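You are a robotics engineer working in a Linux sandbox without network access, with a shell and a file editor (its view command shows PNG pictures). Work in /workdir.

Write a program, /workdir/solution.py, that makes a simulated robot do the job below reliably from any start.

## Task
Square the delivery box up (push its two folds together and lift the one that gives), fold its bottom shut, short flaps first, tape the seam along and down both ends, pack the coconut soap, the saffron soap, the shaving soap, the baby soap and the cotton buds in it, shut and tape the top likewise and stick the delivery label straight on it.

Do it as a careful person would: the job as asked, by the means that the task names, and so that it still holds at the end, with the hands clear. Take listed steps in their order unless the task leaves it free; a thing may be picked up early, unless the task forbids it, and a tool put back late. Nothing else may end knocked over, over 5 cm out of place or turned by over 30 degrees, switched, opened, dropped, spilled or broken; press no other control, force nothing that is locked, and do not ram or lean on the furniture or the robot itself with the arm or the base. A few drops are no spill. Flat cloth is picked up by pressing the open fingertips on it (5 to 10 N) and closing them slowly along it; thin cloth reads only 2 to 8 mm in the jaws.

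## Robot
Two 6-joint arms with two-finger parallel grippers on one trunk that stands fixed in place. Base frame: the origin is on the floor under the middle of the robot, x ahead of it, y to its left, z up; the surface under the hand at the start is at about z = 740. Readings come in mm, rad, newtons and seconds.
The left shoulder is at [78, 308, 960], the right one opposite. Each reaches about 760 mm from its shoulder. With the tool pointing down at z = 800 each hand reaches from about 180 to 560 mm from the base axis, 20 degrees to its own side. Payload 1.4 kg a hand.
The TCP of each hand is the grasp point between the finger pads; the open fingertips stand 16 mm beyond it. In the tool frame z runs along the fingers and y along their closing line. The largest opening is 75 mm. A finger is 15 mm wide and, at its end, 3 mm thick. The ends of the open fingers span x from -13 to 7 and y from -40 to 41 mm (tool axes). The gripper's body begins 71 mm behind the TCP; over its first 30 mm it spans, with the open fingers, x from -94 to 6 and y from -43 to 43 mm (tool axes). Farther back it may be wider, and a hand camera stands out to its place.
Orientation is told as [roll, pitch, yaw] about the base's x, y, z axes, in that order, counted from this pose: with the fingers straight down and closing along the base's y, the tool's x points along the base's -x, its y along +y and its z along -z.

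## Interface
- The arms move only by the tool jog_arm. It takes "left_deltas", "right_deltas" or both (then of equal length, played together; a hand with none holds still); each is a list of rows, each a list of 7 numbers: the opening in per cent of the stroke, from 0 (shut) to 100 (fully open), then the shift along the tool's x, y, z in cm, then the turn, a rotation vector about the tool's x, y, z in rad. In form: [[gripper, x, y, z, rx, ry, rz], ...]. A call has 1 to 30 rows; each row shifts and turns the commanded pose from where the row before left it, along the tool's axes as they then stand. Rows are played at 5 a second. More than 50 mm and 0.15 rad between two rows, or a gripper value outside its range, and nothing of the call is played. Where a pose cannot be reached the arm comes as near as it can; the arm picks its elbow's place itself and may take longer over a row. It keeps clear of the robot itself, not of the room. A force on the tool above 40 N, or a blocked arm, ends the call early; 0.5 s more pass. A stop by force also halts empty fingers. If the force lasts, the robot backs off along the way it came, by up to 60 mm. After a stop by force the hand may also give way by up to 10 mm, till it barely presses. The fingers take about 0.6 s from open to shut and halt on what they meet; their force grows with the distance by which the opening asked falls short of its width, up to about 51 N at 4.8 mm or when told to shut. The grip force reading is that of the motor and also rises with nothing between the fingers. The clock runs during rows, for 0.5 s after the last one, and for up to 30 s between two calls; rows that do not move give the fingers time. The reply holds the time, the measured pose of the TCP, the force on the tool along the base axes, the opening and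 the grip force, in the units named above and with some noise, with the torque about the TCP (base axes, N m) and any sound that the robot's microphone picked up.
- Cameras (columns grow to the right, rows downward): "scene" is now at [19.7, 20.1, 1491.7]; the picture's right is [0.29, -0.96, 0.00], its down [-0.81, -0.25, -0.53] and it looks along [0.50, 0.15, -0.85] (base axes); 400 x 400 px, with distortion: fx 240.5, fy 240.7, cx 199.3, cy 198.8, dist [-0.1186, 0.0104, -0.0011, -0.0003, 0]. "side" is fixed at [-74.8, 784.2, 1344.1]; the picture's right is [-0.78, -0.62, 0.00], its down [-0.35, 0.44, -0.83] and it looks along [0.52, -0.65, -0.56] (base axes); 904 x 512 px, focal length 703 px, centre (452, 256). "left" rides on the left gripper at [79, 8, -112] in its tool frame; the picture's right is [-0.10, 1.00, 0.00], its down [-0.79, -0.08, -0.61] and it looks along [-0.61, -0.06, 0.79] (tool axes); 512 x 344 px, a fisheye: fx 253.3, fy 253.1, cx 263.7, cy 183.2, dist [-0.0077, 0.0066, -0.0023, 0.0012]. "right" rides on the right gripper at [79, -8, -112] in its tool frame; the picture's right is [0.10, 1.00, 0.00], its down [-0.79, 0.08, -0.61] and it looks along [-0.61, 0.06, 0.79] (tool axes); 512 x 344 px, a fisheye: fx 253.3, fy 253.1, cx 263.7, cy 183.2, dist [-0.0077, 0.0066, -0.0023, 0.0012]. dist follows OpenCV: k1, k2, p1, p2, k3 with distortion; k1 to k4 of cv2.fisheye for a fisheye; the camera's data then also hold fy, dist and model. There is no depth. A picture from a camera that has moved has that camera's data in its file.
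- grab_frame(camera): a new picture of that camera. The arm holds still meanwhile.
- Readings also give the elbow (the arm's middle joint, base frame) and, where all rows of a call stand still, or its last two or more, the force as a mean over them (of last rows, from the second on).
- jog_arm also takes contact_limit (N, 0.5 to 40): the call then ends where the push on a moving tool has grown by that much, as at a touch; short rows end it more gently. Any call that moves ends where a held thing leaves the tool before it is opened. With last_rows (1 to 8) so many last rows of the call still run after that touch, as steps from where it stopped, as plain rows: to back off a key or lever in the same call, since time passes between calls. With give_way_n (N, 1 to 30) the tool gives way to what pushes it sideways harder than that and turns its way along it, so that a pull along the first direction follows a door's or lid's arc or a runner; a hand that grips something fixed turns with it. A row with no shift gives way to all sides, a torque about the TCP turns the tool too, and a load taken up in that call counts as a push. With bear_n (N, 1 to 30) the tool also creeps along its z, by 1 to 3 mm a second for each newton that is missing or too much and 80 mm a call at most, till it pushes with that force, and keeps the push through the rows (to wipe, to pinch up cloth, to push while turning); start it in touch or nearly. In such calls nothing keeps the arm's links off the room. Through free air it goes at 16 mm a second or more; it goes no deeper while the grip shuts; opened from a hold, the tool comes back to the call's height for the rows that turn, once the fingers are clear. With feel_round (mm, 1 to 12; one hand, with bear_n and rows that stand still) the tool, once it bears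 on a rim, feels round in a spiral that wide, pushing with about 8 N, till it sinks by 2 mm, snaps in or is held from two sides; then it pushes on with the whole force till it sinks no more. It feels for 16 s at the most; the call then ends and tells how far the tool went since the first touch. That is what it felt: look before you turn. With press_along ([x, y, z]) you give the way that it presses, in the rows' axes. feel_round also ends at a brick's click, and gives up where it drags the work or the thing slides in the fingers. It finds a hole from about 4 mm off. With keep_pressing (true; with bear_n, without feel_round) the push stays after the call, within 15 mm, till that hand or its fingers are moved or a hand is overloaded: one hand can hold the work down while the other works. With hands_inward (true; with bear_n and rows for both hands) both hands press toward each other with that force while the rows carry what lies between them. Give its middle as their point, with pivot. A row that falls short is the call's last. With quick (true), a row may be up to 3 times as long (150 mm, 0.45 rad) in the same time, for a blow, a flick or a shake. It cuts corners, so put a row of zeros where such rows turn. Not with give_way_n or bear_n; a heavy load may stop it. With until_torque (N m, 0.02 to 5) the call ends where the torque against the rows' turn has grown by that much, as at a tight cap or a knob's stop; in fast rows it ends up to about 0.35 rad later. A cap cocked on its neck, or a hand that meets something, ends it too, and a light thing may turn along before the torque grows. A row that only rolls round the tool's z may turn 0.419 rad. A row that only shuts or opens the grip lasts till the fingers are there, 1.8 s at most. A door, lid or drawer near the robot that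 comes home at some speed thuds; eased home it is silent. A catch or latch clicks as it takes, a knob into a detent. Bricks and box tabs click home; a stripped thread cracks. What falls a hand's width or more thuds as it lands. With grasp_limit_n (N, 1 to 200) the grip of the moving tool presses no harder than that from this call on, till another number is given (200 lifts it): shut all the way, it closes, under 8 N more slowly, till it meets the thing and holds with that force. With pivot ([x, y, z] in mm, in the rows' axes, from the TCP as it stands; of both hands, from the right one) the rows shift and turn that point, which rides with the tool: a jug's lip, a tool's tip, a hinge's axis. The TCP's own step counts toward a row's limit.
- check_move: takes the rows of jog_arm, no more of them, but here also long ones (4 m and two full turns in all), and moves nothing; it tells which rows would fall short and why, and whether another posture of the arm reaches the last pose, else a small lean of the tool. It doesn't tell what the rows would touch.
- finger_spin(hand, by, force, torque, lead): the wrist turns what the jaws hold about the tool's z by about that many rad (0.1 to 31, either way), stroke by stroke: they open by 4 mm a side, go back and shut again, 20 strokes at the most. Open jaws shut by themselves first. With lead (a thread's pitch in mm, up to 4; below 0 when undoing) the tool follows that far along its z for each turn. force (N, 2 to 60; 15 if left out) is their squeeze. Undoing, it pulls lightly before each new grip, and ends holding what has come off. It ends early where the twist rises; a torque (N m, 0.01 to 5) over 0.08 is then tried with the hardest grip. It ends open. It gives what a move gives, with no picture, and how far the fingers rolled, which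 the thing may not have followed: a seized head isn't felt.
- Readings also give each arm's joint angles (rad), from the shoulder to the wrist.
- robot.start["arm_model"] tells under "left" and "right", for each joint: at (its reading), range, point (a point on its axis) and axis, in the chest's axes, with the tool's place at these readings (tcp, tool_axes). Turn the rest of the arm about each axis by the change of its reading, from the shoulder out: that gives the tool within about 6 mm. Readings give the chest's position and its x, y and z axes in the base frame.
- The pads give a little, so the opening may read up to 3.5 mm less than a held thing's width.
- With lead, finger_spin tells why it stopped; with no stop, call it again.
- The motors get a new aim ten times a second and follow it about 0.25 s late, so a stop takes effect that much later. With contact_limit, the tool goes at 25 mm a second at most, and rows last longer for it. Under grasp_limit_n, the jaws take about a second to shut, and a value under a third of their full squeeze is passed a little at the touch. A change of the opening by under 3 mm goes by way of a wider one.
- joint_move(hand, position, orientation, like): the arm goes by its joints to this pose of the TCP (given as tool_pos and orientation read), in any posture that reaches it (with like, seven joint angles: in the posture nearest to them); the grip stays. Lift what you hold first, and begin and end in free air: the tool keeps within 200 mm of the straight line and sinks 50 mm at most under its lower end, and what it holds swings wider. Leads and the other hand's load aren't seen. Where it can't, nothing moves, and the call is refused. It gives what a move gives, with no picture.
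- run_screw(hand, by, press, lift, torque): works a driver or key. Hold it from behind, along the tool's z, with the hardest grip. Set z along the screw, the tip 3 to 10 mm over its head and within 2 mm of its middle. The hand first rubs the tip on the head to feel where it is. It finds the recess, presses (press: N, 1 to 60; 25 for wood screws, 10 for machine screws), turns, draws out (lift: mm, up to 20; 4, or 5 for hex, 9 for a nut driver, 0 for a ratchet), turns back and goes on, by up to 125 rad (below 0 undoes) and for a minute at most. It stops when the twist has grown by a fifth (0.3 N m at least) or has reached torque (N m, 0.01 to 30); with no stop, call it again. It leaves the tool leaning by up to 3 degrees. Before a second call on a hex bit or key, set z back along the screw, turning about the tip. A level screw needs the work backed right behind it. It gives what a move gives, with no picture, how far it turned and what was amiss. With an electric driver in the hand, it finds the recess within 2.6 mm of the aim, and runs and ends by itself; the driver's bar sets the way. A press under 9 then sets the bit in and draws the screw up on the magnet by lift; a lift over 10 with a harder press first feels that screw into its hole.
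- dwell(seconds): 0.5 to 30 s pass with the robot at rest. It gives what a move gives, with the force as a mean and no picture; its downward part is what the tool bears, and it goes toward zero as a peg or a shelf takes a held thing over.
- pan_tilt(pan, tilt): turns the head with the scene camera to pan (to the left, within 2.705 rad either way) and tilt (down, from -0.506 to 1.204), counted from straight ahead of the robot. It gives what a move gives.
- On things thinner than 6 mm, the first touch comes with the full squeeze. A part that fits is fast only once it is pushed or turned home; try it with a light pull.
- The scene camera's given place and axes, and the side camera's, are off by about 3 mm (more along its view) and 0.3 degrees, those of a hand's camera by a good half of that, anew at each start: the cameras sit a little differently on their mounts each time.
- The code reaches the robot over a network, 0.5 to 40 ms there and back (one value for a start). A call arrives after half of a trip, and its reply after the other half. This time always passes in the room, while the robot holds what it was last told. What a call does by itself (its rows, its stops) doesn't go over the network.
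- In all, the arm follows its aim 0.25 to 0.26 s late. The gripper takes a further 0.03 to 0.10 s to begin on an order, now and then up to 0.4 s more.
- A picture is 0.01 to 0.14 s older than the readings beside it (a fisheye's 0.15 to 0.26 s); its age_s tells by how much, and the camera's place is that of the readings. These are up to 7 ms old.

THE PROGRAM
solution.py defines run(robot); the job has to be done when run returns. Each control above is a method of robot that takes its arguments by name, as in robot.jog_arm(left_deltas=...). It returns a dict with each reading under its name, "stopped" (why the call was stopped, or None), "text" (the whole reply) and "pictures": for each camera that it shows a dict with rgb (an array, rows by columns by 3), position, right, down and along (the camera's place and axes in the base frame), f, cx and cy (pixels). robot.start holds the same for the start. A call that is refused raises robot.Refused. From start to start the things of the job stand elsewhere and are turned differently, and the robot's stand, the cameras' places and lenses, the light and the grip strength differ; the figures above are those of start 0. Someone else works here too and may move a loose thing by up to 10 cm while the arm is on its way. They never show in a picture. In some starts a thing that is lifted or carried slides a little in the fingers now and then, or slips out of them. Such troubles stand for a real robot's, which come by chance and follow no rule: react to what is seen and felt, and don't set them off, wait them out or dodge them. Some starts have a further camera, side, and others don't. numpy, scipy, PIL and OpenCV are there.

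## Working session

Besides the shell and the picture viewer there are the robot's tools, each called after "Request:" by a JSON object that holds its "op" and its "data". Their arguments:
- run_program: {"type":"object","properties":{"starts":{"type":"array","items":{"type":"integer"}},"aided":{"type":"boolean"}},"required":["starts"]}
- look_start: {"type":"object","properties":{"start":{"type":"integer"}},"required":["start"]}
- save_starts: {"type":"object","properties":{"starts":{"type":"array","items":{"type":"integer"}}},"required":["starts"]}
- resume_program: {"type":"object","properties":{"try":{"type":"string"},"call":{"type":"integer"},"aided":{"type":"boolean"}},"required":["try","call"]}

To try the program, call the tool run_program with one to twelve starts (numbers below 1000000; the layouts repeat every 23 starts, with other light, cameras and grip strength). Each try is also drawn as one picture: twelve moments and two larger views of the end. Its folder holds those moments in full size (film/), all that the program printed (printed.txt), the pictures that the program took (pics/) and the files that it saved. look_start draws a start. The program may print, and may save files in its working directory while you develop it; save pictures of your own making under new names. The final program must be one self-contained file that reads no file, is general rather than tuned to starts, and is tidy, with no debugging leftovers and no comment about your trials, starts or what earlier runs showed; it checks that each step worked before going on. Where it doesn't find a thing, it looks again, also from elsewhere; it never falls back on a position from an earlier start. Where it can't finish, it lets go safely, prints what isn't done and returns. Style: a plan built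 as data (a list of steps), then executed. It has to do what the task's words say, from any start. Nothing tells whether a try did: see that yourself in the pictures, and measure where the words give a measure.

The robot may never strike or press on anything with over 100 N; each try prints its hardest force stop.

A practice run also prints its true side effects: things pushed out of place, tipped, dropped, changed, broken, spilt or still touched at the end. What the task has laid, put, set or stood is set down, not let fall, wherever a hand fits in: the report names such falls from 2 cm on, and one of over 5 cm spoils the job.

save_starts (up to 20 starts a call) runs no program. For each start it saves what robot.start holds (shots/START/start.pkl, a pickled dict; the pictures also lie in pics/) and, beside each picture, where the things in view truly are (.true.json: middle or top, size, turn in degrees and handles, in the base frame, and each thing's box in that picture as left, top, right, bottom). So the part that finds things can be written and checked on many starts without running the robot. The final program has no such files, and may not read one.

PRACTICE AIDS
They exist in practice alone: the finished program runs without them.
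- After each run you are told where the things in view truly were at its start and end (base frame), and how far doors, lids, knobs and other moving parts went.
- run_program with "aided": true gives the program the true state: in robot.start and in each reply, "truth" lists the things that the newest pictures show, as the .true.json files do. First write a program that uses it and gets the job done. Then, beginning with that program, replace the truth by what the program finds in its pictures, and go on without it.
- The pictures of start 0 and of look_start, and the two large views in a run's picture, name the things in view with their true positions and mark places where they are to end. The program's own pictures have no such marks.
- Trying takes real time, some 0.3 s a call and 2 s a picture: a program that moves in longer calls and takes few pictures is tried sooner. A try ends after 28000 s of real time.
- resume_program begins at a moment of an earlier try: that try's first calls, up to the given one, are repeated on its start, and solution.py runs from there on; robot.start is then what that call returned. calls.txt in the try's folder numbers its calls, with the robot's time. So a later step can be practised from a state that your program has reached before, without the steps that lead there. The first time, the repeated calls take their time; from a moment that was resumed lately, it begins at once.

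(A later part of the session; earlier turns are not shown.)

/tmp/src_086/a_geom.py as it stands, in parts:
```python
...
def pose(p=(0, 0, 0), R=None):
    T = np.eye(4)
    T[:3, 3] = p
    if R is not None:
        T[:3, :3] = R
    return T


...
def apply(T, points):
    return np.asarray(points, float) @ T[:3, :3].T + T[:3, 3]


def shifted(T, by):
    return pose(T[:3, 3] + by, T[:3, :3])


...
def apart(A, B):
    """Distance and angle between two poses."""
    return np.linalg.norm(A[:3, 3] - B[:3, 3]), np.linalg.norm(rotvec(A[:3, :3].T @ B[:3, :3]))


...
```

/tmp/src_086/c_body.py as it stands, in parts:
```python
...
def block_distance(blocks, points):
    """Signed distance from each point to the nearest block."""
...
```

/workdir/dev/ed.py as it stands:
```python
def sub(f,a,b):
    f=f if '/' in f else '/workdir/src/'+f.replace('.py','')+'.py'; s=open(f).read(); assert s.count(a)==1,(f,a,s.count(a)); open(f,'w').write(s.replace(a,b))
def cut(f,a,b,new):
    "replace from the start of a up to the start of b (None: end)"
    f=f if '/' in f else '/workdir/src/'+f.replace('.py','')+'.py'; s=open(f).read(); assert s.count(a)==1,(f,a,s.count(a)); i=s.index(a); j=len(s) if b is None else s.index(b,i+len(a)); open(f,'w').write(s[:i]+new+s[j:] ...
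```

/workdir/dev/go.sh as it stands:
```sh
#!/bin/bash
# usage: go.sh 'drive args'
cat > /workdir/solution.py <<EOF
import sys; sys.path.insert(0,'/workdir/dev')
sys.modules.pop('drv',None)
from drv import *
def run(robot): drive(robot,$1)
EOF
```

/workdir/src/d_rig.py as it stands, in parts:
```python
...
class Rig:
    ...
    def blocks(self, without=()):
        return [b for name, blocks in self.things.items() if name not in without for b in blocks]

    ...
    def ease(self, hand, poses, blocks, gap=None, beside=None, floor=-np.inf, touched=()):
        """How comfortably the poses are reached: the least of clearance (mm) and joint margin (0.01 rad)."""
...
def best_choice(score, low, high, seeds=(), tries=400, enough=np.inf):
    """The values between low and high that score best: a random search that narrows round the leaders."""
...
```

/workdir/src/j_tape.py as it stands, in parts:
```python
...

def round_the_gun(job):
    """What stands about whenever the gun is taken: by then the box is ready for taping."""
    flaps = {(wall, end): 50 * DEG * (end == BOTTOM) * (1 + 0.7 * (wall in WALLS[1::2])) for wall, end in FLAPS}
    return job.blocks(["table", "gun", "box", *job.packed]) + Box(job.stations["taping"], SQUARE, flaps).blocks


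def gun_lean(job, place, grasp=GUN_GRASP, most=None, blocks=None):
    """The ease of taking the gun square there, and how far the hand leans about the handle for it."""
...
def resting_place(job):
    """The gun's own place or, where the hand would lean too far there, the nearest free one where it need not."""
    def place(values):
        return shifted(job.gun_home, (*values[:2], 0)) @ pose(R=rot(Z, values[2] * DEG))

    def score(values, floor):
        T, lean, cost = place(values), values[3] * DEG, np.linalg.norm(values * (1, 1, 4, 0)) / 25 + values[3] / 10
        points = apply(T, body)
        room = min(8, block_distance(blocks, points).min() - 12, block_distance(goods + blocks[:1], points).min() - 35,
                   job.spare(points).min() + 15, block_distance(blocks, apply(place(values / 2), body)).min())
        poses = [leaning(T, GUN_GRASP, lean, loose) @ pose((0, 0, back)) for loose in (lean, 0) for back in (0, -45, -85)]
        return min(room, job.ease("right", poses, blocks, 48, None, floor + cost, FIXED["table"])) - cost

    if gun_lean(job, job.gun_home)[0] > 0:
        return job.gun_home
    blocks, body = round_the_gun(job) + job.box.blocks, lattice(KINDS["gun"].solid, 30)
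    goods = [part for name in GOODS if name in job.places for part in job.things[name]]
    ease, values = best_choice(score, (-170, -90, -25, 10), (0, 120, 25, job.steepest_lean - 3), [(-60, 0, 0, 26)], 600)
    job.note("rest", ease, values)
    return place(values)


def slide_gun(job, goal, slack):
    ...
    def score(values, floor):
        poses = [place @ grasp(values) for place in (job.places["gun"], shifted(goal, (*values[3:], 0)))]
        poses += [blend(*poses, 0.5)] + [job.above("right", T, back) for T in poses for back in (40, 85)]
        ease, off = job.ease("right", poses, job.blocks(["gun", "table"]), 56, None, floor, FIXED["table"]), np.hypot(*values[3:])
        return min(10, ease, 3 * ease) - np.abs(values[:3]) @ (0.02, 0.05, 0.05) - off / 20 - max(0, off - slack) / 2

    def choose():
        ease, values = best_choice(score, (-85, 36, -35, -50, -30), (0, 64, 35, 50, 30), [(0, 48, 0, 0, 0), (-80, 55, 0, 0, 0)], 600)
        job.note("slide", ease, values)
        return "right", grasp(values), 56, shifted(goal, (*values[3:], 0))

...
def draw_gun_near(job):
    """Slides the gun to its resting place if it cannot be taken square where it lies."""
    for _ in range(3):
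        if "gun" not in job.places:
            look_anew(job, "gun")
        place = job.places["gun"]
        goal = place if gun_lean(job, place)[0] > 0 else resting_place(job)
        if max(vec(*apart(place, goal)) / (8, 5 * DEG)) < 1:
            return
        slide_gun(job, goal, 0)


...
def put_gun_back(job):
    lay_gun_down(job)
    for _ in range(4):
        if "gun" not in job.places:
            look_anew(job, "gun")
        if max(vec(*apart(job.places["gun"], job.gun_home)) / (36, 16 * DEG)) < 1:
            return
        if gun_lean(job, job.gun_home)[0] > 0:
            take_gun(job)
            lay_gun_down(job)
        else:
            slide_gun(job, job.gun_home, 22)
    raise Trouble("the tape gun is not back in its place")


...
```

```bash
cd /workdir; cat > /tmp/e4.py <<'EOF'
from ed import *
f='src/j_tape.py'
sub(f,'''        place = job.places["gun"]
        goal = place if gun_lean(job, place)[0] > 0 else resting_place(job)
        if max(vec(*apart(place, goal)) / (8, 5 * DEG)) < 1:
            return
''','''        ease = gun_lean(job, job.places["gun"])[0]
        goal = job.places["gun"] if ease > 0 else resting_place(job)
        if gun_lean(job, goal)[0] < ease + 3:
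            return
''')
sub(f,'''def round_the_gun(job):''','''def moved(place, values):
    return shifted(place, (*values[:2], 0)) @ pose(R=rot(Z, values[2] * DEG))


def round_the_gun(job):''')
sub(f,'''    def place(values):
        return shifted(job.gun_home, (*values[:2], 0)) @ pose(R=rot(Z, values[2] * DEG))

''','')
sub(f,'T, lean, cost = place(values), values[3] * DEG, np.linalg.norm(values * (1, 1, 4, 0)) / 25 + values[3] / 10\n        points = apply(T, body)',
 'T, lean, cost = moved(job.gun_home, values), values[3] * DEG, np.linalg.norm(values * (1, 1, 4, 0)) / 25 + values[3] / 10\n        points, midway = apply(T, body), apply(moved(job.gun_home, values / 2), body)')
sub(f,'block_distance(blocks, apply(place(values / 2), body)).min())','block_distance(blocks, midway).min())')
sub(f,'''(job.places["gun"], shifted(goal, (*values[3:], 0)))]''','(job.places["gun"], moved(goal, values[3:]))]')
sub(f,'''        ease, off = job.ease("right", poses, job.blocks(["gun", "table"]), 56, None, floor, FIXED["table"]), np.hypot(*values[3:])
        return min(10, ease, 3 * ease) - np.abs(values[:3]) @ (0.02, 0.05, 0.05) - off / 20 - max(0, off - slack) / 2
''','''        ease = job.ease("right", poses, job.blocks(["gun", "table"]), 56, None, floor, FIXED["table"])
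        cost = np.abs(values) @ (0.02, 0.05, 0.05, 0.05, 0.05, 0.2) + max(0, np.hypot(*values[3:5]) - slack) / 2
        return min(10, ease, 3 * ease) - cost
''')
sub(f,'''        ease, values = best_choice(score, (-85, 36, -35, -50, -30), (0, 64, 35, 50, 30), [(0, 48, 0, 0, 0), (-80, 55, 0, 0, 0)], 600)
''','''        ease, values = best_choice(score, (-85, 36, -35, -50, -30, -slack / 2), (0, 64, 35, 50, 30, slack / 2),
                                   [(0, 48, 0, 0, 0, 0), (-80, 55, 0, 0, 0, 0)], 800)
''')
sub(f,'56, shifted(goal, (*values[3:], 0))','56, moved(goal, values[3:])')
sub(f,'/ (36, 16 * DEG)) < 1','/ (36, 20 * DEG)) < 1')
EOF
dev/py /tmp/e4.py; export OMP_NUM_THREADS=1 OPENBLAS_NUM_THREADS=1; ls -d runs/086_*; (timeout 570 dev/py dev/dry.py [13,19,22,3,21] "slide,gun lean" > /tmp/o1 2>&1 &) ; timeout 570 dev/py dev/dry.py [6,5,2,7,9] "slide,gun lean" | cut -c1-260; sleep 5; cat /tmp/o1 | cut -c1-200
```

```text
runs/086_start13
runs/086_start16
runs/086_start18
runs/086_start19
runs/086_start2
runs/086_start21
runs/086_start22
runs/086_start3
runs/086_start5
runs/086_start6
runs/086_start7
runs/086_start9
6 FAILED step 2: NameError("name 'place' is not defined") make_room:121 draw_gun_near:108 resting_place:69
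    gun lean 5.9 4.0
    gun lean 5.9 4.0
5 ok calls 554 pics 153 t 1187 cpu 56 {}
    gun lean 6.0 0.00
    gun lean 6.0 0.00
2 ok calls 546 pics 153 t 1147 cpu 76 {}
    gun lean 5.7 8.0
    gun lean 5.7 8.0
7 ok calls 542 pics 153 t 1147 cpu 80 {}
    gun lean 6.0 0.00
    gun lean 6.0 0.00
9 ok calls 570 pics 161 t 1181 cpu 96 {}
13 FAILED step 2: NameError("name 'place' is not defined") make_room:121 draw_gun_near:108 resting_place:69
19 FAILED step 2: NameError("name 'place' is not defined") make_room:121 draw_gun_near:108 resting_place:69
    gun lean 0.82 32
    gun lean 0.82 32
22 ok calls 557 pics 153 t 1160 cpu 57 {}
    gun lean 5.2 22
    gun lean 5.2 22
3 ok calls 579 pics 161 t 1205 cpu 62 {}
    gun lean 5.6 12
    gun lean 5.6 12
21 ok calls 567 pics 157 t 1170 cpu 61 {}
```

```bash
cd /workdir; sed -i 's/    return place(values)/    return moved(job.gun_home, values)/' src/j_tape.py; export OMP_NUM_THREADS=1 OPENBLAS_NUM_THREADS=1; (timeout 570 dev/py dev/dry.py [13] "slide,gun lean,rest" > /tmp/o1 2>&1 &) ; timeout 570 dev/py dev/dry.py [6] "slide,gun lean" j_tape | grep -v "^ *why.*\] r [^ ]* [^ ]* [^ ]* [^ ]* [^ ]* [^ ]*$" | cut -c1-200; sleep 5; cat /tmp/o1 | cut -c1-200; python3 dev/build.py; dev/go.sh "keep=True,tries=4"
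```

```text
      why 2.9 [-59 54 -1.3 0.68 -0.26 0.00] r 7:reach 7:box/8 8:feeder/62 15:feeder/56 8:feeder/15 17:box/0 25:feeder/15
    slide 2.9 [-59 54 -1.3 0.68 -0.26 0.00]
    gun lean -1.8 30
    gun lean -1.4 30
      why -16 [-40 48 -17 -21 -1.3 -7.9] r -3:box/43 0:reach 6:feeder/56 -3:feeder/15 2:feeder/9 -2:feeder/15 2:feeder/9
    slide -16 [-40 48 -17 -21 -1.3 -7.9]
6 ok calls 596 pics 165 t 1213 cpu 97 {}
    rest 2.7 [-58 -13 0.65 29]
    slide 7.6 [0.00 48 0.00 0.00 0.00 0.00]
    gun lean 5.0 30
    rest 2.8 [-58 -9.3 3.8 28]
    gun lean 5.0 28
    rest 2.8 [-58 -9.3 3.8 28]
    slide 7.6 [0.00 48 0.00 0.00 0.00 0.00]
13 ok calls 589 pics 165 t 1191 cpu 84 {}
2902 lines; unused [] undefined [] long 1
```

Request:
{"op": "run_program", "data": {"starts": [6,16,13,5,2,7,9,3,18,15,4,10], "aided": true}}

```text
start 6: the program ran to its end; ended at 398 s after 211 calls; force stops 0; side effects: order label feed is still touched; picture: runs/092_start6/film.png
truly, at the start (base frame, mm): delivery box middle [465.0, 90.0, 742.0], turned -86.0 degrees; coconut soap middle [461.0, 246.0, 766.0], turned 20.0 degrees; delivery box inside top [420.0, 87.0, 813.0], turned -86.0 degrees; saffron soap middle [621.0, 308.0, 766.0], turned 115.0 degrees; shaving soap middle [473.0, 329.0, 760.0], turned 120.0 degrees; baby soap middle [661.0, 202.0, 764.0], turned -60.0 degrees; cotton buds middle [734.0, 313.0, 762.0], turned 89.0 degrees; delivery label middle [538.0, -210.0, 815.0], turned -96.0 degrees; delivery box back bottom flap middle [388.0, -55.0, 751.0], turned to 0.0 degrees (shut 90.0, open 0.0); delivery box front bottom flap middle [379.0, 84.0, 742.0], turned to 0.0 degrees (shut 90.0, open 0.0); delivery box left bottom flap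 middle [381.0, 114.0, 748.0], turned to 0.0 degrees (shut 90.0, open 0.0); delivery box back wall middle [474.0, -50.0, 751.0], turned to 178.0 degrees (shut 90.0, open 0.0); delivery box left wall middle [463.0, 120.0, 748.0], turned to 2.0 degrees (shut 90.0, open 0.0); delivery box back top flap middle [560.0, -44.0, 751.0], turned to 0.0 degrees (shut 90.0, open 0.0); delivery box left top flap middle [545.0, 125.0, 748.0], turned to 0.0 degrees (shut 90.0, open 0.0); delivery box front top flap middle [551.0, 95.0, 742.0], turned to 0.0 degrees (shut 90.0, open 0.0)
truly, at the end (base frame, mm): delivery box middle [465.0, 90.0, 742.0], turned -86.0 degrees; coconut soap middle [515.0, 397.0, 766.0], turned -3.0 degrees; delivery box inside top [420.0, 87.0, 813.0], turned -86.0 degrees; saffron soap middle [621.0, 308.0, 766.0], turned 115.0 degrees; shaving soap middle [423.0, 396.0, 760.0], turned 117.0 degrees; baby soap middle [661.0, 202.0, 764.0], turned -60.0 degrees; cotton buds middle [734.0, 313.0, 762.0], turned 89.0 degrees; delivery label middle [538.0, -210.0, 815.0], turned -96.0 degrees; red tape gun middle [803.0, -174.0, 769.0], turned -78.0 degrees; label feeder middle [576.0, -214.0, 777.0], turned -96.0 degrees; delivery box right top flap middle [558.0, -75.0, 744.0], turned to -0.0 degrees (shut 90.0, open 0.0); delivery box left wall middle [463.0, 120.0, 748.0], turned to 2.0 degrees (shut 90.0, open 0.0); delivery box back top flap middle [560.0, -44.0, 751.0], turned to 0.0 degrees (shut 90.0, open 0.0); delivery box left bottom flap middle [381.0, 114.0, 748.0], turned to 0.0 degrees (shut 90.0, open 0.0); delivery box left top flap middle [545.0, 125.0, 748.0], turned to 0.0 degrees (shut 90.0, open 0.0); delivery box front bottom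 flap middle [379.0, 84.0, 742.0], turned to 0.0 degrees (shut 90.0, open 0.0)
truly, parts that move: delivery box back bottom flap turns from 90 (shut) to 0 (open) degrees: 0 at the start, 0 to 0 on the way, 0 at the end; delivery box front bottom flap turns from 90 (shut) to 0 (open) degrees: 0 at the start, 0 to 0 on the way, 0 at the end; delivery box left bottom flap turns from 90 (shut) to 0 (open) degrees: 0 at the start, 0 to 0 on the way, 0 at the end; delivery box back wall turns from 90 (shut) to 0 (open) degrees: 178 at the start, 178 to 178 on the way, 178 at the end; delivery box left wall turns from 90 (shut) to 0 (open) degrees: 2 at the start, 2 to 2 on the way, 2 at the end; delivery box back top flap turns from 90 (shut) to 0 (open) degrees: 0 at the start, 0 to 0 on the way, 0 at the end; delivery box left top flap turns from 90 (shut) to 0 (open) degrees: 0 at the start, 0 to 0 on the way, 0 at the end; delivery box front top flap turns from 90 (shut) to 0 (open) degrees: 0 at the start, 0 to 0 on the way, 0 at the end
FAILED step 2 call 211:

start 16: the program ran to its end; ended at 1841 s after 1050 calls; force stops 0; side effects: none; picture: runs/092_start16/film.png
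truly, at the start (base frame, mm): delivery box middle [512.0, 87.0, 742.0], turned -63.0 degrees; coconut soap middle [437.0, 301.0, 766.0], turned -92.0 degrees; delivery box inside top [473.0, 67.0, 814.0], turned -63.0 degrees; saffron soap middle [511.0, 260.0, 766.0], turned 119.0 degrees; shaving soap middle [506.0, 381.0, 760.0], turned 157.0 degrees; baby soap middle [615.0, 310.0, 764.0], turned -88.0 degrees; cotton buds middle [688.0, 216.0, 762.0], turned -103.0 degrees; delivery label middle [471.0, -251.0, 815.0], turned -80.0 degrees; delivery box left bottom flap middle [425.0, 77.0, 748.0], turned to 0.0 degrees (shut 90.0, open 0.0); delivery box front bottom flap middle [435.0, 48.0, 742.0], turned to 0.0 degrees (shut 90.0, open 0.0); delivery box back bottom flap middle [498.0, -77.0, 750.0], turned to 0.0 degrees (shut 90.0, open 0.0); delivery box left wall middle [499.0, 114.0, 748.0], turned to 2.0 degrees (shut 90.0, open 0.0); delivery box back wall middle [575.0, -38.0, 750.0], turned to 178.0 degrees (shut 90.0, open 0.0); label feeder middle [508.0, -245.0, 777.0], turned -80.0 degrees; delivery box left top flap middle [572.0, 151.0, 748.0], turned to 0.0 degrees (shut 90.0, open 0.0); display hook middle [502.0, 442.0, 751.0], turned -87.0 degrees
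truly, at the end (base frame, mm): delivery box middle [476.0, -37.0, 792.0], turned 175.0 degrees; coconut soap middle [428.0, -6.0, 773.0], turned -7.0 degrees; delivery box inside top [483.0, 34.0, 748.0], turned 175.0 degrees; saffron soap middle [437.0, 93.0, 773.0], turned 176.0 degrees; shaving soap middle [529.0, 58.0, 767.0], turned 176.0 degrees; baby soap middle [431.0, 41.0, 771.0], turned 175.0 degrees; cotton buds middle [528.0, 2.0, 769.0], turned -6.0 degrees; delivery label middle [482.0, -2.0, 845.0], turned -95.0 degrees; display hook middle [502.0, 504.0, 751.0], turned -92.0 degrees; display hook middle [502.0, 559.0, 751.0], turned -88.0 degrees; pink face cloth middle [531.0, -521.0, 760.0], its own corners [[466.0, -453.0, 748.0], [457.0, -580.0, 744.0], [609.0, -597.0, 745.0], [609.0, -419.0, 743.0]], 33% lying open; display hook middle [502.0, 442.0, 751.0], turned -87.0 degrees; cross bar middle [440.0, 760.0, 752.0], turned -89.0 degrees; header sign middle [498.0, 760.0, 778.0], turned -91.0 degrees
truly, parts that move: delivery box left bottom flap turns from 90 (shut) to 0 (open) degrees: 0 at the start, 0 to 141 on the way, 89.7 at the end; delivery box front bottom flap turns from 90 (shut) to 0 (open) degrees: 0 at the start, -1.5 to 90.3 on the way, 90 at the end; delivery box back bottom flap turns from 90 (shut) to 0 (open) degrees: 0 at the start, -1.5 to 90.3 on the way, 90 at the end; delivery box left wall turns from 90 (shut) to 0 (open) degrees: 2 at the start, 2 to 135 on the way, 89.4 at the end; delivery box back wall turns from 90 (shut) to 0 (open) degrees: 178 at the start, 45 to 178 on the way, 90.6 at the end; delivery box left top flap turns from 90 (shut) to 0 (open) degrees: 0 at the start, 0 to 125.7 on the way,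 89.9 at the end; delivery box front top flap turns from 90 (shut) to 0 (open) degrees: 0 at the start, -0.3 to 90.3 on the way, 90.3 at the end; delivery box back top flap turns from 90 (shut) to 0 (open) degrees: 0 at the start, -1.5 to 90.3 on the way, 90 at the end
done 1050 1841

start 13: the program ran to its end; ended at 1796 s after 1052 calls; force stops 0; side effects: none; picture: runs/092_start13/film.png
truly, at the start (base frame, mm): delivery box middle [468.0, 129.0, 742.0], turned -84.0 degrees; coconut soap middle [473.0, 356.0, 766.0], turned 163.0 degrees; delivery box inside top [424.0, 124.0, 813.0], turned -84.0 degrees; saffron soap middle [639.0, 263.0, 766.0], turned -99.0 degrees; shaving soap middle [709.0, 292.0, 760.0], turned -136.0 degrees; baby soap middle [624.0, 160.0, 764.0], turned 101.0 degrees; cotton buds middle [710.0, 372.0, 762.0], turned 177.0 degrees; delivery label middle [503.0, -238.0, 815.0], turned -115.0 degrees; delivery box left bottom flap middle [383.0, 151.0, 748.0], turned to 0.0 degrees (shut 90.0, open 0.0); delivery box back bottom flap middle [396.0, -19.0, 751.0], turned to 0.0 degrees (shut 90.0, open 0.0); delivery box right bottom flap middle [403.0, -49.0, 744.0], turned to -0.0 degrees (shut 90.0, open 0.0); delivery box left wall middle [465.0, 159.0, 748.0], turned to 2.0 degrees (shut 90.0, open 0.0); delivery box front bottom flap middle [382.0, 120.0, 742.0], turned to 0.0 degrees (shut 90.0, open 0.0); display hook middle [502.0, 442.0, 751.0], turned -87.0 degrees; delivery box back wall middle [482.0, -10.0, 751.0], turned to 178.0 degrees (shut 90.0, open 0.0); delivery box left top flap middle [547.0, 167.0, 748.0], turned to 0.0 degrees (shut 90.0, open 0.0)
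truly, at the end (base frame, mm): delivery box middle [470.0, -26.0, 792.0], turned 173.0 degrees; coconut soap middle [534.0, 88.0, 773.0], turned -11.0 degrees; delivery box inside top [478.0, 45.0, 748.0], turned 173.0 degrees; saffron soap middle [521.0, -4.0, 773.0], turned 174.0 degrees; shaving soap middle [429.0, 27.0, 767.0], turned -7.0 degrees; baby soap middle [530.0, 38.0, 771.0], turned 173.0 degrees; cotton buds middle [430.0, 79.0, 769.0], turned 172.0 degrees; delivery label middle [476.0, 8.0, 845.0], turned -97.0 degrees; pink face cloth middle [531.0, -521.0, 760.0], its own corners [[466.0, -453.0, 748.0], [457.0, -580.0, 744.0], [609.0, -597.0, 745.0], [609.0, -419.0, 743.0]], 33% lying open; display hook middle [502.0, 504.0, 751.0], turned -92.0 degrees; display hook middle [502.0, 559.0, 751.0], turned -88.0 degrees; display hook middle [502.0, 442.0, 751.0], turned -87.0 degrees; cross bar middle [440.0, 760.0, 752.0], turned -89.0 degrees; header sign middle [498.0, 760.0, 778.0], turned -91.0 degrees
truly, parts that move: delivery box left bottom flap turns from 90 (shut) to 0 (open) degrees: 0 at the start, 0 to 144.8 on the way, 89.7 at the end; delivery box back bottom flap turns from 90 (shut) to 0 (open) degrees: 0 at the start, -1.4 to 90.3 on the way, 90 at the end; delivery box right bottom flap turns from 90 (shut) to 0 (open) degrees: -0 at the start, -0 to 140 on the way, 89.7 at the end; delivery box left wall turns from 90 (shut) to 0 (open) degrees: 2 at the start, 2 to 135 on the way, 89.2 at the end; delivery box front bottom flap turns from 90 (shut) to 0 (open) degrees: 0 at the start, 0 to 90.3 on the way, 90 at the end; delivery box back wall turns from 90 (shut) to 0 (open) degrees: 178 at the start, 45 to 178 on the way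, 90.8 at the end; delivery box left top flap turns from 90 (shut) to 0 (open) degrees: 0 at the start, 0 to 123.1 on the way, 89.8 at the end; delivery box right wall turns from 90 (shut) to 0 (open) degrees: 2 at the start, 2 to 135 on the way, 89.2 at the end
done 1052 1796

start 5: the program ran to its end; ended at 1715 s after 954 calls; force stops 1, the hardest at 40 N; side effects: none; picture: runs/092_start5/film.png
truly, at the start (base frame, mm): delivery box middle [307.0, 164.0, 742.0], turned -93.0 degrees; coconut soap middle [260.0, 342.0, 766.0], turned 88.0 degrees; delivery box inside top [262.0, 166.0, 813.0], turned -93.0 degrees; saffron soap middle [519.0, 413.0, 766.0], turned -18.0 degrees; shaving soap middle [389.0, 353.0, 760.0], turned 97.0 degrees; baby soap middle [497.0, 189.0, 764.0], turned 84.0 degrees; cotton buds middle [505.0, 324.0, 762.0], turned 47.0 degrees; delivery label middle [219.0, -145.0, 815.0], turned -89.0 degrees; delivery box back wall middle [300.0, 24.0, 751.0], turned to 178.0 degrees (shut 90.0, open 0.0); delivery box back bottom flap middle [214.0, 28.0, 751.0], turned to 0.0 degrees (shut 90.0, open 0.0); display hook middle [302.0, 492.0, 751.0], turned -87.0 degrees; delivery box back top flap middle [387.0, 20.0, 751.0], turned to 0.0 degrees (shut 90.0, open 0.0); delivery box front bottom flap middle [220.0, 168.0, 742.0], turned to 0.0 degrees (shut 90.0, open 0.0); delivery box left wall middle [308.0, 194.0, 748.0], turned to 2.0 degrees (shut 90.0, open 0.0); delivery box left bottom flap middle [226.0, 198.0, 748.0], turned to 0.0 degrees (shut 90.0, open 0.0); red price ticket middle [415.0, 485.0, 755.0], turned -87.0 degrees
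truly, at the end (base frame, mm): delivery box middle [392.0, 199.0, 792.0], turned 4.0 degrees; coconut soap middle [445.0, 179.0, 773.0], turned 3.0 degrees; saffron soap middle [451.0, 79.0, 773.0], turned -176.0 degrees; shaving soap middle [354.0, 102.0, 767.0], turned 4.0 degrees; baby soap middle [447.0, 132.0, 771.0], turned -176.0 degrees; cotton buds middle [346.0, 151.0, 769.0], turned 4.0 degrees; delivery label middle [393.0, 166.0, 845.0], turned -86.0 degrees; display hook middle [302.0, 492.0, 751.0], turned -87.0 degrees; pink face cloth middle [331.0, -471.0, 760.0], its own corners [[265.0, -403.0, 748.0], [256.0, -530.0, 744.0], [408.0, -547.0, 745.0], [409.0, -369.0, 743.0]], 33% lying open; display hook middle [302.0, 553.0, 751.0], turned -92.0 degrees; display hook middle [302.0, 609.0, 751.0], turned -88.0 degrees; red price ticket middle [415.0, 485.0, 755.0], turned -87.0 degrees; thumb nut middle [415.0, 555.0, 747.0], turned -90.0 degrees; thumb nut middle [415.0, 610.0, 747.0], turned -90.0 degrees; square upright middle [505.0, 525.0, 828.0], turned -90.0 degrees; square upright middle [505.0, 585.0, 828.0], turned -90.0 degrees
truly, parts that move: delivery box back wall turns from 90 (shut) to 0 (open) degrees: 178 at the start, 45 to 178 on the way, 90.4 at the end; delivery box back bottom flap turns from 90 (shut) to 0 (open) degrees: 0 at the start, -1.4 to 90.3 on the way, 90 at the end; delivery box back top flap turns from 90 (shut) to 0 (open) degrees: 0 at the start, -1.6 to 90.3 on the way, 90.1 at the end; delivery box front bottom flap turns from 90 (shut) to 0 (open) degrees: 0 at the start, 0 to 90.3 on the way, 90 at the end; delivery box left wall turns from 90 (shut) to 0 (open) degrees: 2 at the start, 2 to 135 on the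 way, 89.6 at the end; delivery box left bottom flap turns from 90 (shut) to 0 (open) degrees: 0 at the start, 0 to 141.1 on the way, 89.7 at the end; delivery box front top flap turns from 90 (shut) to 0 (open) degrees: 0 at the start, -1.5 to 90.3 on the way, 90.3 at the end; delivery box left top flap turns from 90 (shut) to 0 (open) degrees: 0 at the start, 0 to 129.5 on the way, 89.9 at the end
done 954 1715

start 2: the program ran to its end; ended at 1610 s after 899 calls; force stops 0; side effects: none; picture: runs/092_start2/film.png
truly, at the start (base frame, mm): delivery box middle [360.0, 50.0, 742.0], turned -90.0 degrees; coconut soap middle [253.0, 331.0, 766.0], turned -146.0 degrees; delivery box inside top [315.0, 50.0, 813.0], turned -90.0 degrees; saffron soap middle [289.0, 202.0, 766.0], turned -11.0 degrees; shaving soap middle [432.0, 225.0, 760.0], turned -2.0 degrees; baby soap middle [539.0, 99.0, 764.0], turned -176.0 degrees; cotton buds middle [503.0, 281.0, 762.0], turned -71.0 degrees; delivery label middle [263.0, -285.0, 815.0], turned -90.0 degrees; delivery box back bottom flap middle [274.0, -90.0, 751.0], turned to 0.0 degrees (shut 90.0, open 0.0); delivery box back wall middle [360.0, -90.0, 751.0], turned to 178.0 degrees (shut 90.0, open 0.0); delivery box front bottom flap middle [274.0, 50.0, 742.0], turned to 0.0 degrees (shut 90.0, open 0.0); delivery box left bottom flap middle [278.0, 80.0, 748.0], turned to 0.0 degrees (shut 90.0, open 0.0); delivery box left wall middle [360.0, 80.0, 748.0], turned to 2.0 degrees (shut 90.0, open 0.0); delivery box back top flap middle [446.0, -90.0, 751.0], turned to 0.0 degrees (shut 90.0, open 0.0); label feeder middle [301.0, -285.0, 777.0], turned -90.0 degrees; delivery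 box front top flap middle [446.0, 50.0, 742.0], turned to 0.0 degrees (shut 90.0, open 0.0)
truly, at the end (base frame, mm): delivery box middle [404.0, 12.0, 792.0], turned 171.0 degrees; coconut soap middle [475.0, 128.0, 773.0], turned -12.0 degrees; delivery box inside top [415.0, 83.0, 748.0], turned 171.0 degrees; saffron soap middle [455.0, 29.0, 773.0], turned 170.0 degrees; shaving soap middle [364.0, 62.0, 767.0], turned -10.0 degrees; baby soap middle [463.0, 75.0, 771.0], turned 169.0 degrees; cotton buds middle [369.0, 114.0, 769.0], turned -11.0 degrees; delivery label middle [411.0, 46.0, 845.0], turned -98.0 degrees; display hook middle [302.0, 509.0, 751.0], turned -88.0 degrees; pink face cloth middle [331.0, -571.0, 760.0], its own corners [[266.0, -503.0, 748.0], [257.0, -630.0, 744.0], [409.0, -647.0, 745.0], [409.0, -469.0, 743.0]], 33% lying open; display hook middle [302.0, 454.0, 751.0], turned -92.0 degrees; display hook middle [302.0, 392.0, 751.0], turned -87.0 degrees; header sign middle [298.0, 710.0, 778.0], turned -91.0 degrees; thumb nut middle [415.0, 510.0, 747.0], turned -90.0 degrees; thumb nut middle [415.0, 455.0, 747.0], turned -90.0 degrees; cross bar middle [240.0, 710.0, 752.0], turned -89.0 degrees
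truly, parts that move: delivery box back bottom flap turns from 90 (shut) to 0 (open) degrees: 0 at the start, -1.4 to 90.3 on the way, 90 at the end; delivery box back wall turns from 90 (shut) to 0 (open) degrees: 178 at the start, 45 to 178 on the way, 90.5 at the end; delivery box front bottom flap turns from 90 (shut) to 0 (open) degrees: 0 at the start, 0 to 90.3 on the way, 90 at the end; delivery box left bottom flap turns from 90 (shut) to 0 (open) degrees: 0 at the start, 0 to 144.5 on the way, 89.7 at the end; delivery box left wall turns from 90 (shut) to 0 (open) degrees: 2 at the start, 2 to 135 on the way, 89.5 at the end; delivery box back top flap turns from 90 (shut) to 0 (open) degrees: 0 at the start, -0.2 to 90.3 on the way, 89.8 at the end; delivery box front top flap turns from 90 (shut) to 0 (open) degrees: 0 at the start, -1.5 to 90.3 on the way, 90.3 at the end; delivery box left top flap turns from 90 (shut) to 0 (open) degrees: 0 at the start, 0 to 123.1 on the way, 89.9 at the end
done 899 1610

start 7: the program ran to its end; ended at 1712 s after 973 calls; force stops 0; side effects: order gun is still touched; picture: runs/092_start7/film.png
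truly, at the start (base frame, mm): delivery box middle [377.0, 29.0, 742.0], turned -106.0 degrees; coconut soap middle [497.0, 286.0, 766.0], turned -32.0 degrees; delivery box inside top [334.0, 41.0, 813.0], turned -106.0 degrees; saffron soap middle [403.0, 223.0, 766.0], turned -107.0 degrees; shaving soap middle [488.0, 185.0, 760.0], turned 162.0 degrees; baby soap middle [566.0, 103.0, 764.0], turned -153.0 degrees; cotton buds middle [390.0, 327.0, 762.0], turned -175.0 degrees; delivery label middle [306.0, -319.0, 815.0], turned -72.0 degrees; delivery box back bottom flap middle [256.0, -83.0, 751.0], turned to 0.0 degrees (shut 90.0, open 0.0); delivery box right bottom flap middle [252.0, -113.0, 744.0], turned to -0.0 degrees (shut 90.0, open 0.0); delivery box back wall middle [339.0, -106.0, 751.0], turned to 178.0 degrees (shut 90.0, open 0.0); delivery box front bottom flap middle [294.0, 52.0, 742.0], turned to 0.0 degrees (shut 90.0, open 0.0); delivery box right wall middle [331.0, -135.0, 744.0], turned to 2.0 degrees (shut 90.0, open 0.0); delivery box left bottom flap middle [306.0, 80.0, 748.0], turned to 0.0 degrees (shut 90.0, open 0.0); delivery box left wall middle [385.0, 58.0, 748.0], turned to 2.0 degrees (shut 90.0, open 0.0); display hook middle [352.0, 392.0, 751.0], turned -87.0 degrees
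truly, at the end (base frame, mm): coconut soap middle [480.0, 107.0, 773.0], turned -179.0 degrees; delivery box inside top [431.0, 55.0, 748.0], turned -176.0 degrees; saffron soap middle [485.0, 6.0, 773.0], turned -175.0 degrees; shaving soap middle [386.0, 24.0, 767.0], turned 3.0 degrees; baby soap middle [481.0, 60.0, 771.0], turned -178.0 degrees; cotton buds middle [376.0, 78.0, 769.0], turned -177.0 degrees; delivery label middle [306.0, -319.0, 815.0], turned -72.0 degrees; delivery box left wall middle [532.0, 62.0, 792.0], turned to 89.3 degrees (shut 90.0, open 0.0); delivery box left top flap middle [496.0, 59.0, 839.0], turned to 89.7 degrees (shut 90.0, open 0.0); red tape gun middle [238.0, 55.0, 925.0], turned -7.0 degrees; delivery box left bottom flap middle [496.0, 59.0, 745.0], turned to 89.7 degrees (shut 90.0, open 0.0); delivery box front top flap middle [433.0, 19.0, 843.0], turned to 90.1 degrees (shut 90.0, open 0.0); delivery box back top flap middle [427.0, 91.0, 843.0], turned to 89.6 degrees (shut 90.0, open 0.0); delivery box back wall middle [424.0, 127.0, 792.0], turned to 90.7 degrees (shut 90.0, open 0.0); delivery box front bottom flap middle [433.0, 19.0, 742.0], turned to 90.0 degrees (shut 90.0, open 0.0); delivery box back bottom flap middle [427.0, 91.0, 742.0], turned to 90.0 degrees (shut 90.0, open 0.0)
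truly, parts that move: delivery box back bottom flap turns from 90 (shut) to 0 (open) degrees: 0 at the start, 0 to 90.3 on the way, 90 at the end; delivery box right bottom flap turns from 90 (shut) to 0 (open) degrees: -0 at the start, -0 to 144.7 on the way, 89.7 at the end; delivery box back wall turns from 90 (shut) to 0 (open) degrees: 178 at the start, 45 to 178 on the way, 90.7 at the end; delivery box front bottom flap turns from 90 (shut) to 0 (open) degrees: 0 at the start, -1.6 to 90.3 on the way, 90 at the end; delivery box right wall turns from 90 (shut) to 0 (open) degrees: 2 at the start, 2 to 135 on the way, 89.3 at the end; delivery box left bottom flap turns from 90 (shut) to 0 (open) degrees: 0 at the start, 0 to 144.3 on the way, 89.7 at the end; delivery box left wall turns from 90 (shut) to 0 (open) degrees: 2 at the start, 2 to 135 on the way, 89.3 at the end; delivery box left top flap turns from 90 (shut) to 0 (open) degrees: 0 at the start, 0 to 122.9 on the way, 89.7 at the end
FAILED step 24 call 973:

start 9: the program ran to its end; ended at 856 s after 458 calls; force stops 0; side effects: order gun is still touched; picture: runs/092_start9/film.png
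truly, at the start (base frame, mm): delivery box middle [312.0, 64.0, 742.0], turned -78.0 degrees; coconut soap middle [274.0, 240.0, 766.0], turned -108.0 degrees; delivery box inside top [268.0, 54.0, 813.0], turned -78.0 degrees; saffron soap middle [363.0, 229.0, 766.0], turned 80.0 degrees; shaving soap middle [527.0, 27.0, 760.0], turned 174.0 degrees; baby soap middle [465.0, 234.0, 764.0], turned 142.0 degrees; cotton buds middle [535.0, 114.0, 762.0], turned 97.0 degrees; delivery label middle [312.0, -307.0, 815.0], turned -114.0 degrees; delivery box back bottom flap middle [257.0, -91.0, 751.0], turned to 0.0 degrees (shut 90.0, open 0.0); delivery box back wall middle [342.0, -73.0, 751.0], turned to 178.0 degrees (shut 90.0, open 0.0); delivery box right bottom flap middle [267.0, -120.0, 744.0], turned to -0.0 degrees (shut 90.0, open 0.0); delivery box right wall middle [348.0, -103.0, 744.0], turned to 2.0 degrees (shut 90.0, open 0.0); delivery box front bottom flap middle [227.0, 45.0, 742.0], turned to 0.0 degrees (shut 90.0, open 0.0); delivery box left bottom flap middle [225.0, 75.0, 748.0], turned to 0.0 degrees (shut 90.0, open 0.0); delivery box back top flap middle [426.0, -55.0, 751.0], turned to 0.0 degrees (shut 90.0, open 0.0); delivery box left wall middle [305.0, 93.0, 748.0], turned to 2.0 degrees (shut 90.0, open 0.0)
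truly, at the end (base frame, mm): delivery box middle [422.0, -8.0, 861.0], turned -3.0 degrees; coconut soap middle [259.0, 266.0, 766.0], turned 85.0 degrees; delivery box inside top [425.0, 63.0, 906.0], turned -3.0 degrees; saffron soap middle [552.0, 238.0, 766.0], turned 88.0 degrees; shaving soap middle [553.0, 151.0, 760.0], turned 94.0 degrees; baby soap middle [478.0, 251.0, 764.0], turned 128.0 degrees; cotton buds middle [350.0, 293.0, 762.0], turned 5.0 degrees; delivery label middle [312.0, -307.0, 815.0], turned -114.0 degrees; delivery box right wall middle [530.0, 59.0, 861.0], turned to 87.3 degrees (shut 90.0, open 0.0); delivery box right bottom flap middle [495.0, 62.0, 908.0], turned to 90.0 degrees (shut 90.0, open 0.0); red tape gun middle [209.0, 7.0, 929.0], turned -42.0 degrees; delivery box right top flap middle [529.0, 59.0, 779.0], turned to 1.3 degrees (shut 90.0, open 0.0); delivery box back bottom flap middle [433.0, 99.0, 912.0], turned to 90.3 degrees (shut 90.0, open 0.0); delivery box front bottom flap middle [424.0, 27.0, 912.0], turned to 90.3 degrees (shut 90.0, open 0.0); delivery box leaflet middle [689.0, 45.0, 873.0], turned -90.0 degrees; delivery box back wall middle [435.0, 135.0, 861.0], turned to 92.7 degrees (shut 90.0, open 0.0)
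truly, parts that move: delivery box back bottom flap turns from 90 (shut) to 0 (open) degrees: 0 at the start, -1.3 to 90.3 on the way, 90.3 at the end; delivery box back wall turns from 90 (shut) to 0 (open) degrees: 178 at the start, 45 to 178 on the way, 92.7 at the end; delivery box right bottom flap turns from 90 (shut) to 0 (open) degrees: -0 at the start, -0 to 144.5 on the way, 90 at the end; delivery box right wall turns from 90 (shut) to 0 (open) degrees: 2 at the start, 2 to 135 on the way, 87.3 at the end; delivery box front bottom flap turns from 90 (shut) to 0 (open) degrees: 0 at the start, 0 to 90.3 on the way, 90.3 at the end; delivery box left bottom flap turns from 90 (shut) to 0 (open) degrees: 0 at the start, 0 to 144.1 on the way, 90 at the end; delivery box back top flap turns from 90 (shut) to 0 (open) degrees: 0 at the start, -2 to 1.2 on the way, 1.2 at the end; delivery box left wall turns from 90 (shut) to 0 (open) degrees: 2 at the start, 2 to 135 on the way, 87.3 at the end
FAILED step 10 call 458:

start 3: the program ran to its end; ended at 1647 s after 938 calls; force stops 0; side effects: none; picture: runs/092_start3/film.png
truly, at the start (base frame, mm): delivery box middle [456.0, 154.0, 742.0], turned -72.0 degrees; coconut soap middle [397.0, 326.0, 766.0], turned 149.0 degrees; delivery box inside top [414.0, 140.0, 814.0], turned -72.0 degrees; saffron soap middle [521.0, 324.0, 766.0], turned -137.0 degrees; shaving soap middle [620.0, 418.0, 760.0], turned 144.0 degrees; baby soap middle [467.0, 402.0, 764.0], turned -5.0 degrees; cotton buds middle [623.0, 218.0, 762.0], turned -128.0 degrees; delivery label middle [390.0, -182.0, 815.0], turned -75.0 degrees; delivery box back bottom flap middle [418.0, -6.0, 750.0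], turned to 0.0 degrees (shut 90.0, open 0.0); delivery box front bottom flap middle [374.0, 127.0, 742.0], turned to 0.0 degrees (shut 90.0, open 0.0); delivery box left bottom flap middle [368.0, 157.0, 748.0], turned to 0.0 degrees (shut 90.0, open 0.0); delivery box left wall middle [447.0, 183.0, 748.0], turned to 2.0 degrees (shut 90.0, open 0.0); display hook middle [402.0, 492.0, 751.0], turned -87.0 degrees; label feeder middle [427.0, -172.0, 777.0], turned -75.0 degrees; delivery box back wall middle [500.0, 21.0, 750.0], turned to 178.0 degrees (shut 90.0, open 0.0); delivery box left top flap middle [525.0, 208.0, 748.0], turned to 0.0 degrees (shut 90.0, open 0.0)
truly, at the end (base frame, mm): delivery box middle [425.0, 42.0, 792.0], turned 175.0 degrees; coconut soap middle [488.0, 162.0, 773.0], turned -8.0 degrees; delivery box inside top [431.0, 114.0, 748.0], turned 175.0 degrees; saffron soap middle [476.0, 63.0, 773.0], turned -4.0 degrees; shaving soap middle [385.0, 93.0, 767.0], turned -5.0 degrees; baby soap middle [481.0, 113.0, 771.0], turned 174.0 degrees; cotton buds middle [382.0, 146.0, 769.0], turned 174.0 degrees; delivery label middle [432.0, 78.0, 845.0], turned -94.0 degrees; pink face cloth middle [431.0, -471.0, 760.0], its own corners [[365.0, -403.0, 748.0], [356.0, -530.0, 744.0], [508.0, -547.0, 745.0], [509.0, -369.0, 743.0]], 33% lying open; display hook middle [402.0, 492.0, 751.0], turned -87.0 degrees; display hook middle [402.0, 553.0, 751.0], turned -92.0 degrees; display hook middle [402.0, 609.0, 751.0], turned -88.0 degrees; red price ticket middle [515.0, 485.0, 755.0], turned -87.0 degrees; thumb nut middle [515.0, 555.0, 747.0], turned -90.0 degrees; thumb nut middle [515.0, 610.0, 747.0], turned -90.0 degrees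; cross bar middle [340.0, 810.0, 752.0], turned -89.0 degrees
truly, parts that move: delivery box back bottom flap turns from 90 (shut) to 0 (open) degrees: 0 at the start, -1.3 to 90.3 on the way, 90 at the end; delivery box front bottom flap turns from 90 (shut) to 0 (open) degrees: 0 at the start, 0 to 90.3 on the way, 90 at the end; delivery box left bottom flap turns from 90 (shut) to 0 (open) degrees: 0 at the start, 0 to 144.4 on the way, 89.7 at the end; delivery box left wall turns from 90 (shut) to 0 (open) degrees: 2 at the start, 2 to 135 on the way, 89.3 at the end; delivery box back wall turns from 90 (shut) to 0 (open) degrees: 178 at the start, 45 to 178 on the way, 90.7 at the end; delivery box left top flap turns from 90 (shut) to 0 (open) degrees: 0 at the start, 0 to 123.1 on the way, 89.9 at the end; delivery box right wall turns from 90 (shut) to 0 (open) degrees: 2 at the start, 2 to 135 on the way, 89.3 at the end; delivery box back top flap turns from 90 (shut) to 0 (open) degrees: 0 at the start, -1.6 to 90.3 on the way, 90 at the end
done 938 1647

start 18: the program ran to its end; ended at 1013 s after 565 calls; force stops 0; side effects: order gun is still touched; picture: runs/092_start18/film.png
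truly, at the start (base frame, mm): delivery box middle [488.0, 178.0, 742.0], turned -80.0 degrees; coconut soap middle [405.0, 412.0, 766.0], turned 115.0 degrees; delivery box inside top [444.0, 170.0, 814.0], turned -80.0 degrees; saffron soap middle [305.0, 161.0, 766.0], turned -100.0 degrees; shaving soap middle [481.0, 344.0, 760.0], turned -115.0 degrees; baby soap middle [358.0, 320.0, 764.0], turned -85.0 degrees; cotton buds middle [569.0, 410.0, 762.0], turned -6.0 degrees; delivery label middle [400.0, -200.0, 815.0], turned -95.0 degrees; delivery box back bottom flap middle [427.0, 25.0, 750.0], turned to 0.0 degrees (shut 90.0, open 0.0); delivery box front bottom flap middle [403.0, 163.0, 742.0], turned to 0.0 degrees (shut 90.0, open 0.0); delivery box left bottom flap middle [401.0, 193.0, 749.0], turned to 0.0 degrees (shut 90.0, open 0.0); display hook middle [402.0, 609.0, 751.0], turned -88.0 degrees; display hook middle [402.0, 554.0, 751.0], turned -92.0 degrees; cross bar middle [340.0, 810.0, 752.0], turned -89.0 degrees; delivery box back wall middle [512.0, 40.0, 750.0], turned to 178.0 degrees (shut 90.0, open 0.0); display hook middle [402.0, 492.0, 751.0], turned -87.0 degrees
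truly, at the end (base frame, mm): delivery box middle [471.0, -4.0, 861.0], turned 34.0 degrees; coconut soap middle [401.0, 409.0, 766.0], turned 175.0 degrees; delivery box inside top [431.0, 56.0, 906.0], turned 34.0 degrees; saffron soap middle [315.0, -91.0, 766.0], turned 24.0 degrees; shaving soap middle [535.0, 338.0, 760.0], turned -79.0 degrees; baby soap middle [316.0, 362.0, 764.0], turned -90.0 degrees; cotton buds middle [569.0, 410.0, 762.0], turned -6.0 degrees; delivery label middle [400.0, -200.0, 815.0], turned -95.0 degrees; red tape gun middle [279.0, -80.0, 1132.0], turned 137.0 degrees; delivery box back wall middle [397.0, 120.0, 861.0], turned to 92.7 degrees (shut 90.0, open 0.0); delivery box back bottom flap middle [417.0, 90.0, 912.0], turned to 89.7 degrees (shut 90.0, open 0.0); delivery box left bottom flap middle [380.0, 20.0, 908.0], turned to 89.7 degrees (shut 90.0, open 0.0); delivery box left wall middle [349.0, 2.0, 861.0], turned to 87.3 degrees (shut 90.0, open 0.0); delivery box front bottom flap middle [451.0, 26.0, 912.0], turned to 89.9 degrees (shut 90.0, open 0.0); delivery box back top flap middle [397.0, 120.0, 775.0], turned to -0.0 degrees (shut 90.0, open 0.0); delivery box right wall middle [519.0, 114.0, 861.0], turned to 87.3 degrees (shut 90.0, open 0.0)
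truly, parts that move: delivery box back bottom flap turns from 90 (shut) to 0 (open) degrees: 0 at the start, -1.4 to 90.3 on the way, 89.7 at the end; delivery box front bottom flap turns from 90 (shut) to 0 (open) degrees: 0 at the start, 0 to 90.3 on the way, 89.9 at the end; delivery box left bottom flap turns from 90 (shut) to 0 (open) degrees: 0 at the start, 0 to 144.8 on the way, 89.7 at the end; delivery box back wall turns from 90 (shut) to 0 (open) degrees: 178 at the start, 45 to 178 on the way, 92.7 at the end; delivery box left wall turns from 90 (shut) to 0 (open) degrees: 2 at the start, 2 to 135 on the way, 87.3 at the end; delivery box back top flap turns from 90 (shut) to 0 (open) degrees: 0 at the start, -0.5 to 1.7 on the way, -0 at the end; delivery box left top flap turns from 90 (shut) to 0 (open) degrees: 0 at the start, 0 to 0.3 on the way, 0.2 at the end; delivery box front top flap turns from 90 (shut) to 0 (open) degrees: 0 at the start, 0 to 1.4 on the way, 0.6 at the end
FAILED step 10 call 565:

start 15: the program ran to its end; ended at 381 s after 216 calls; force stops 0; side effects: none; picture: runs/092_start15/film.png
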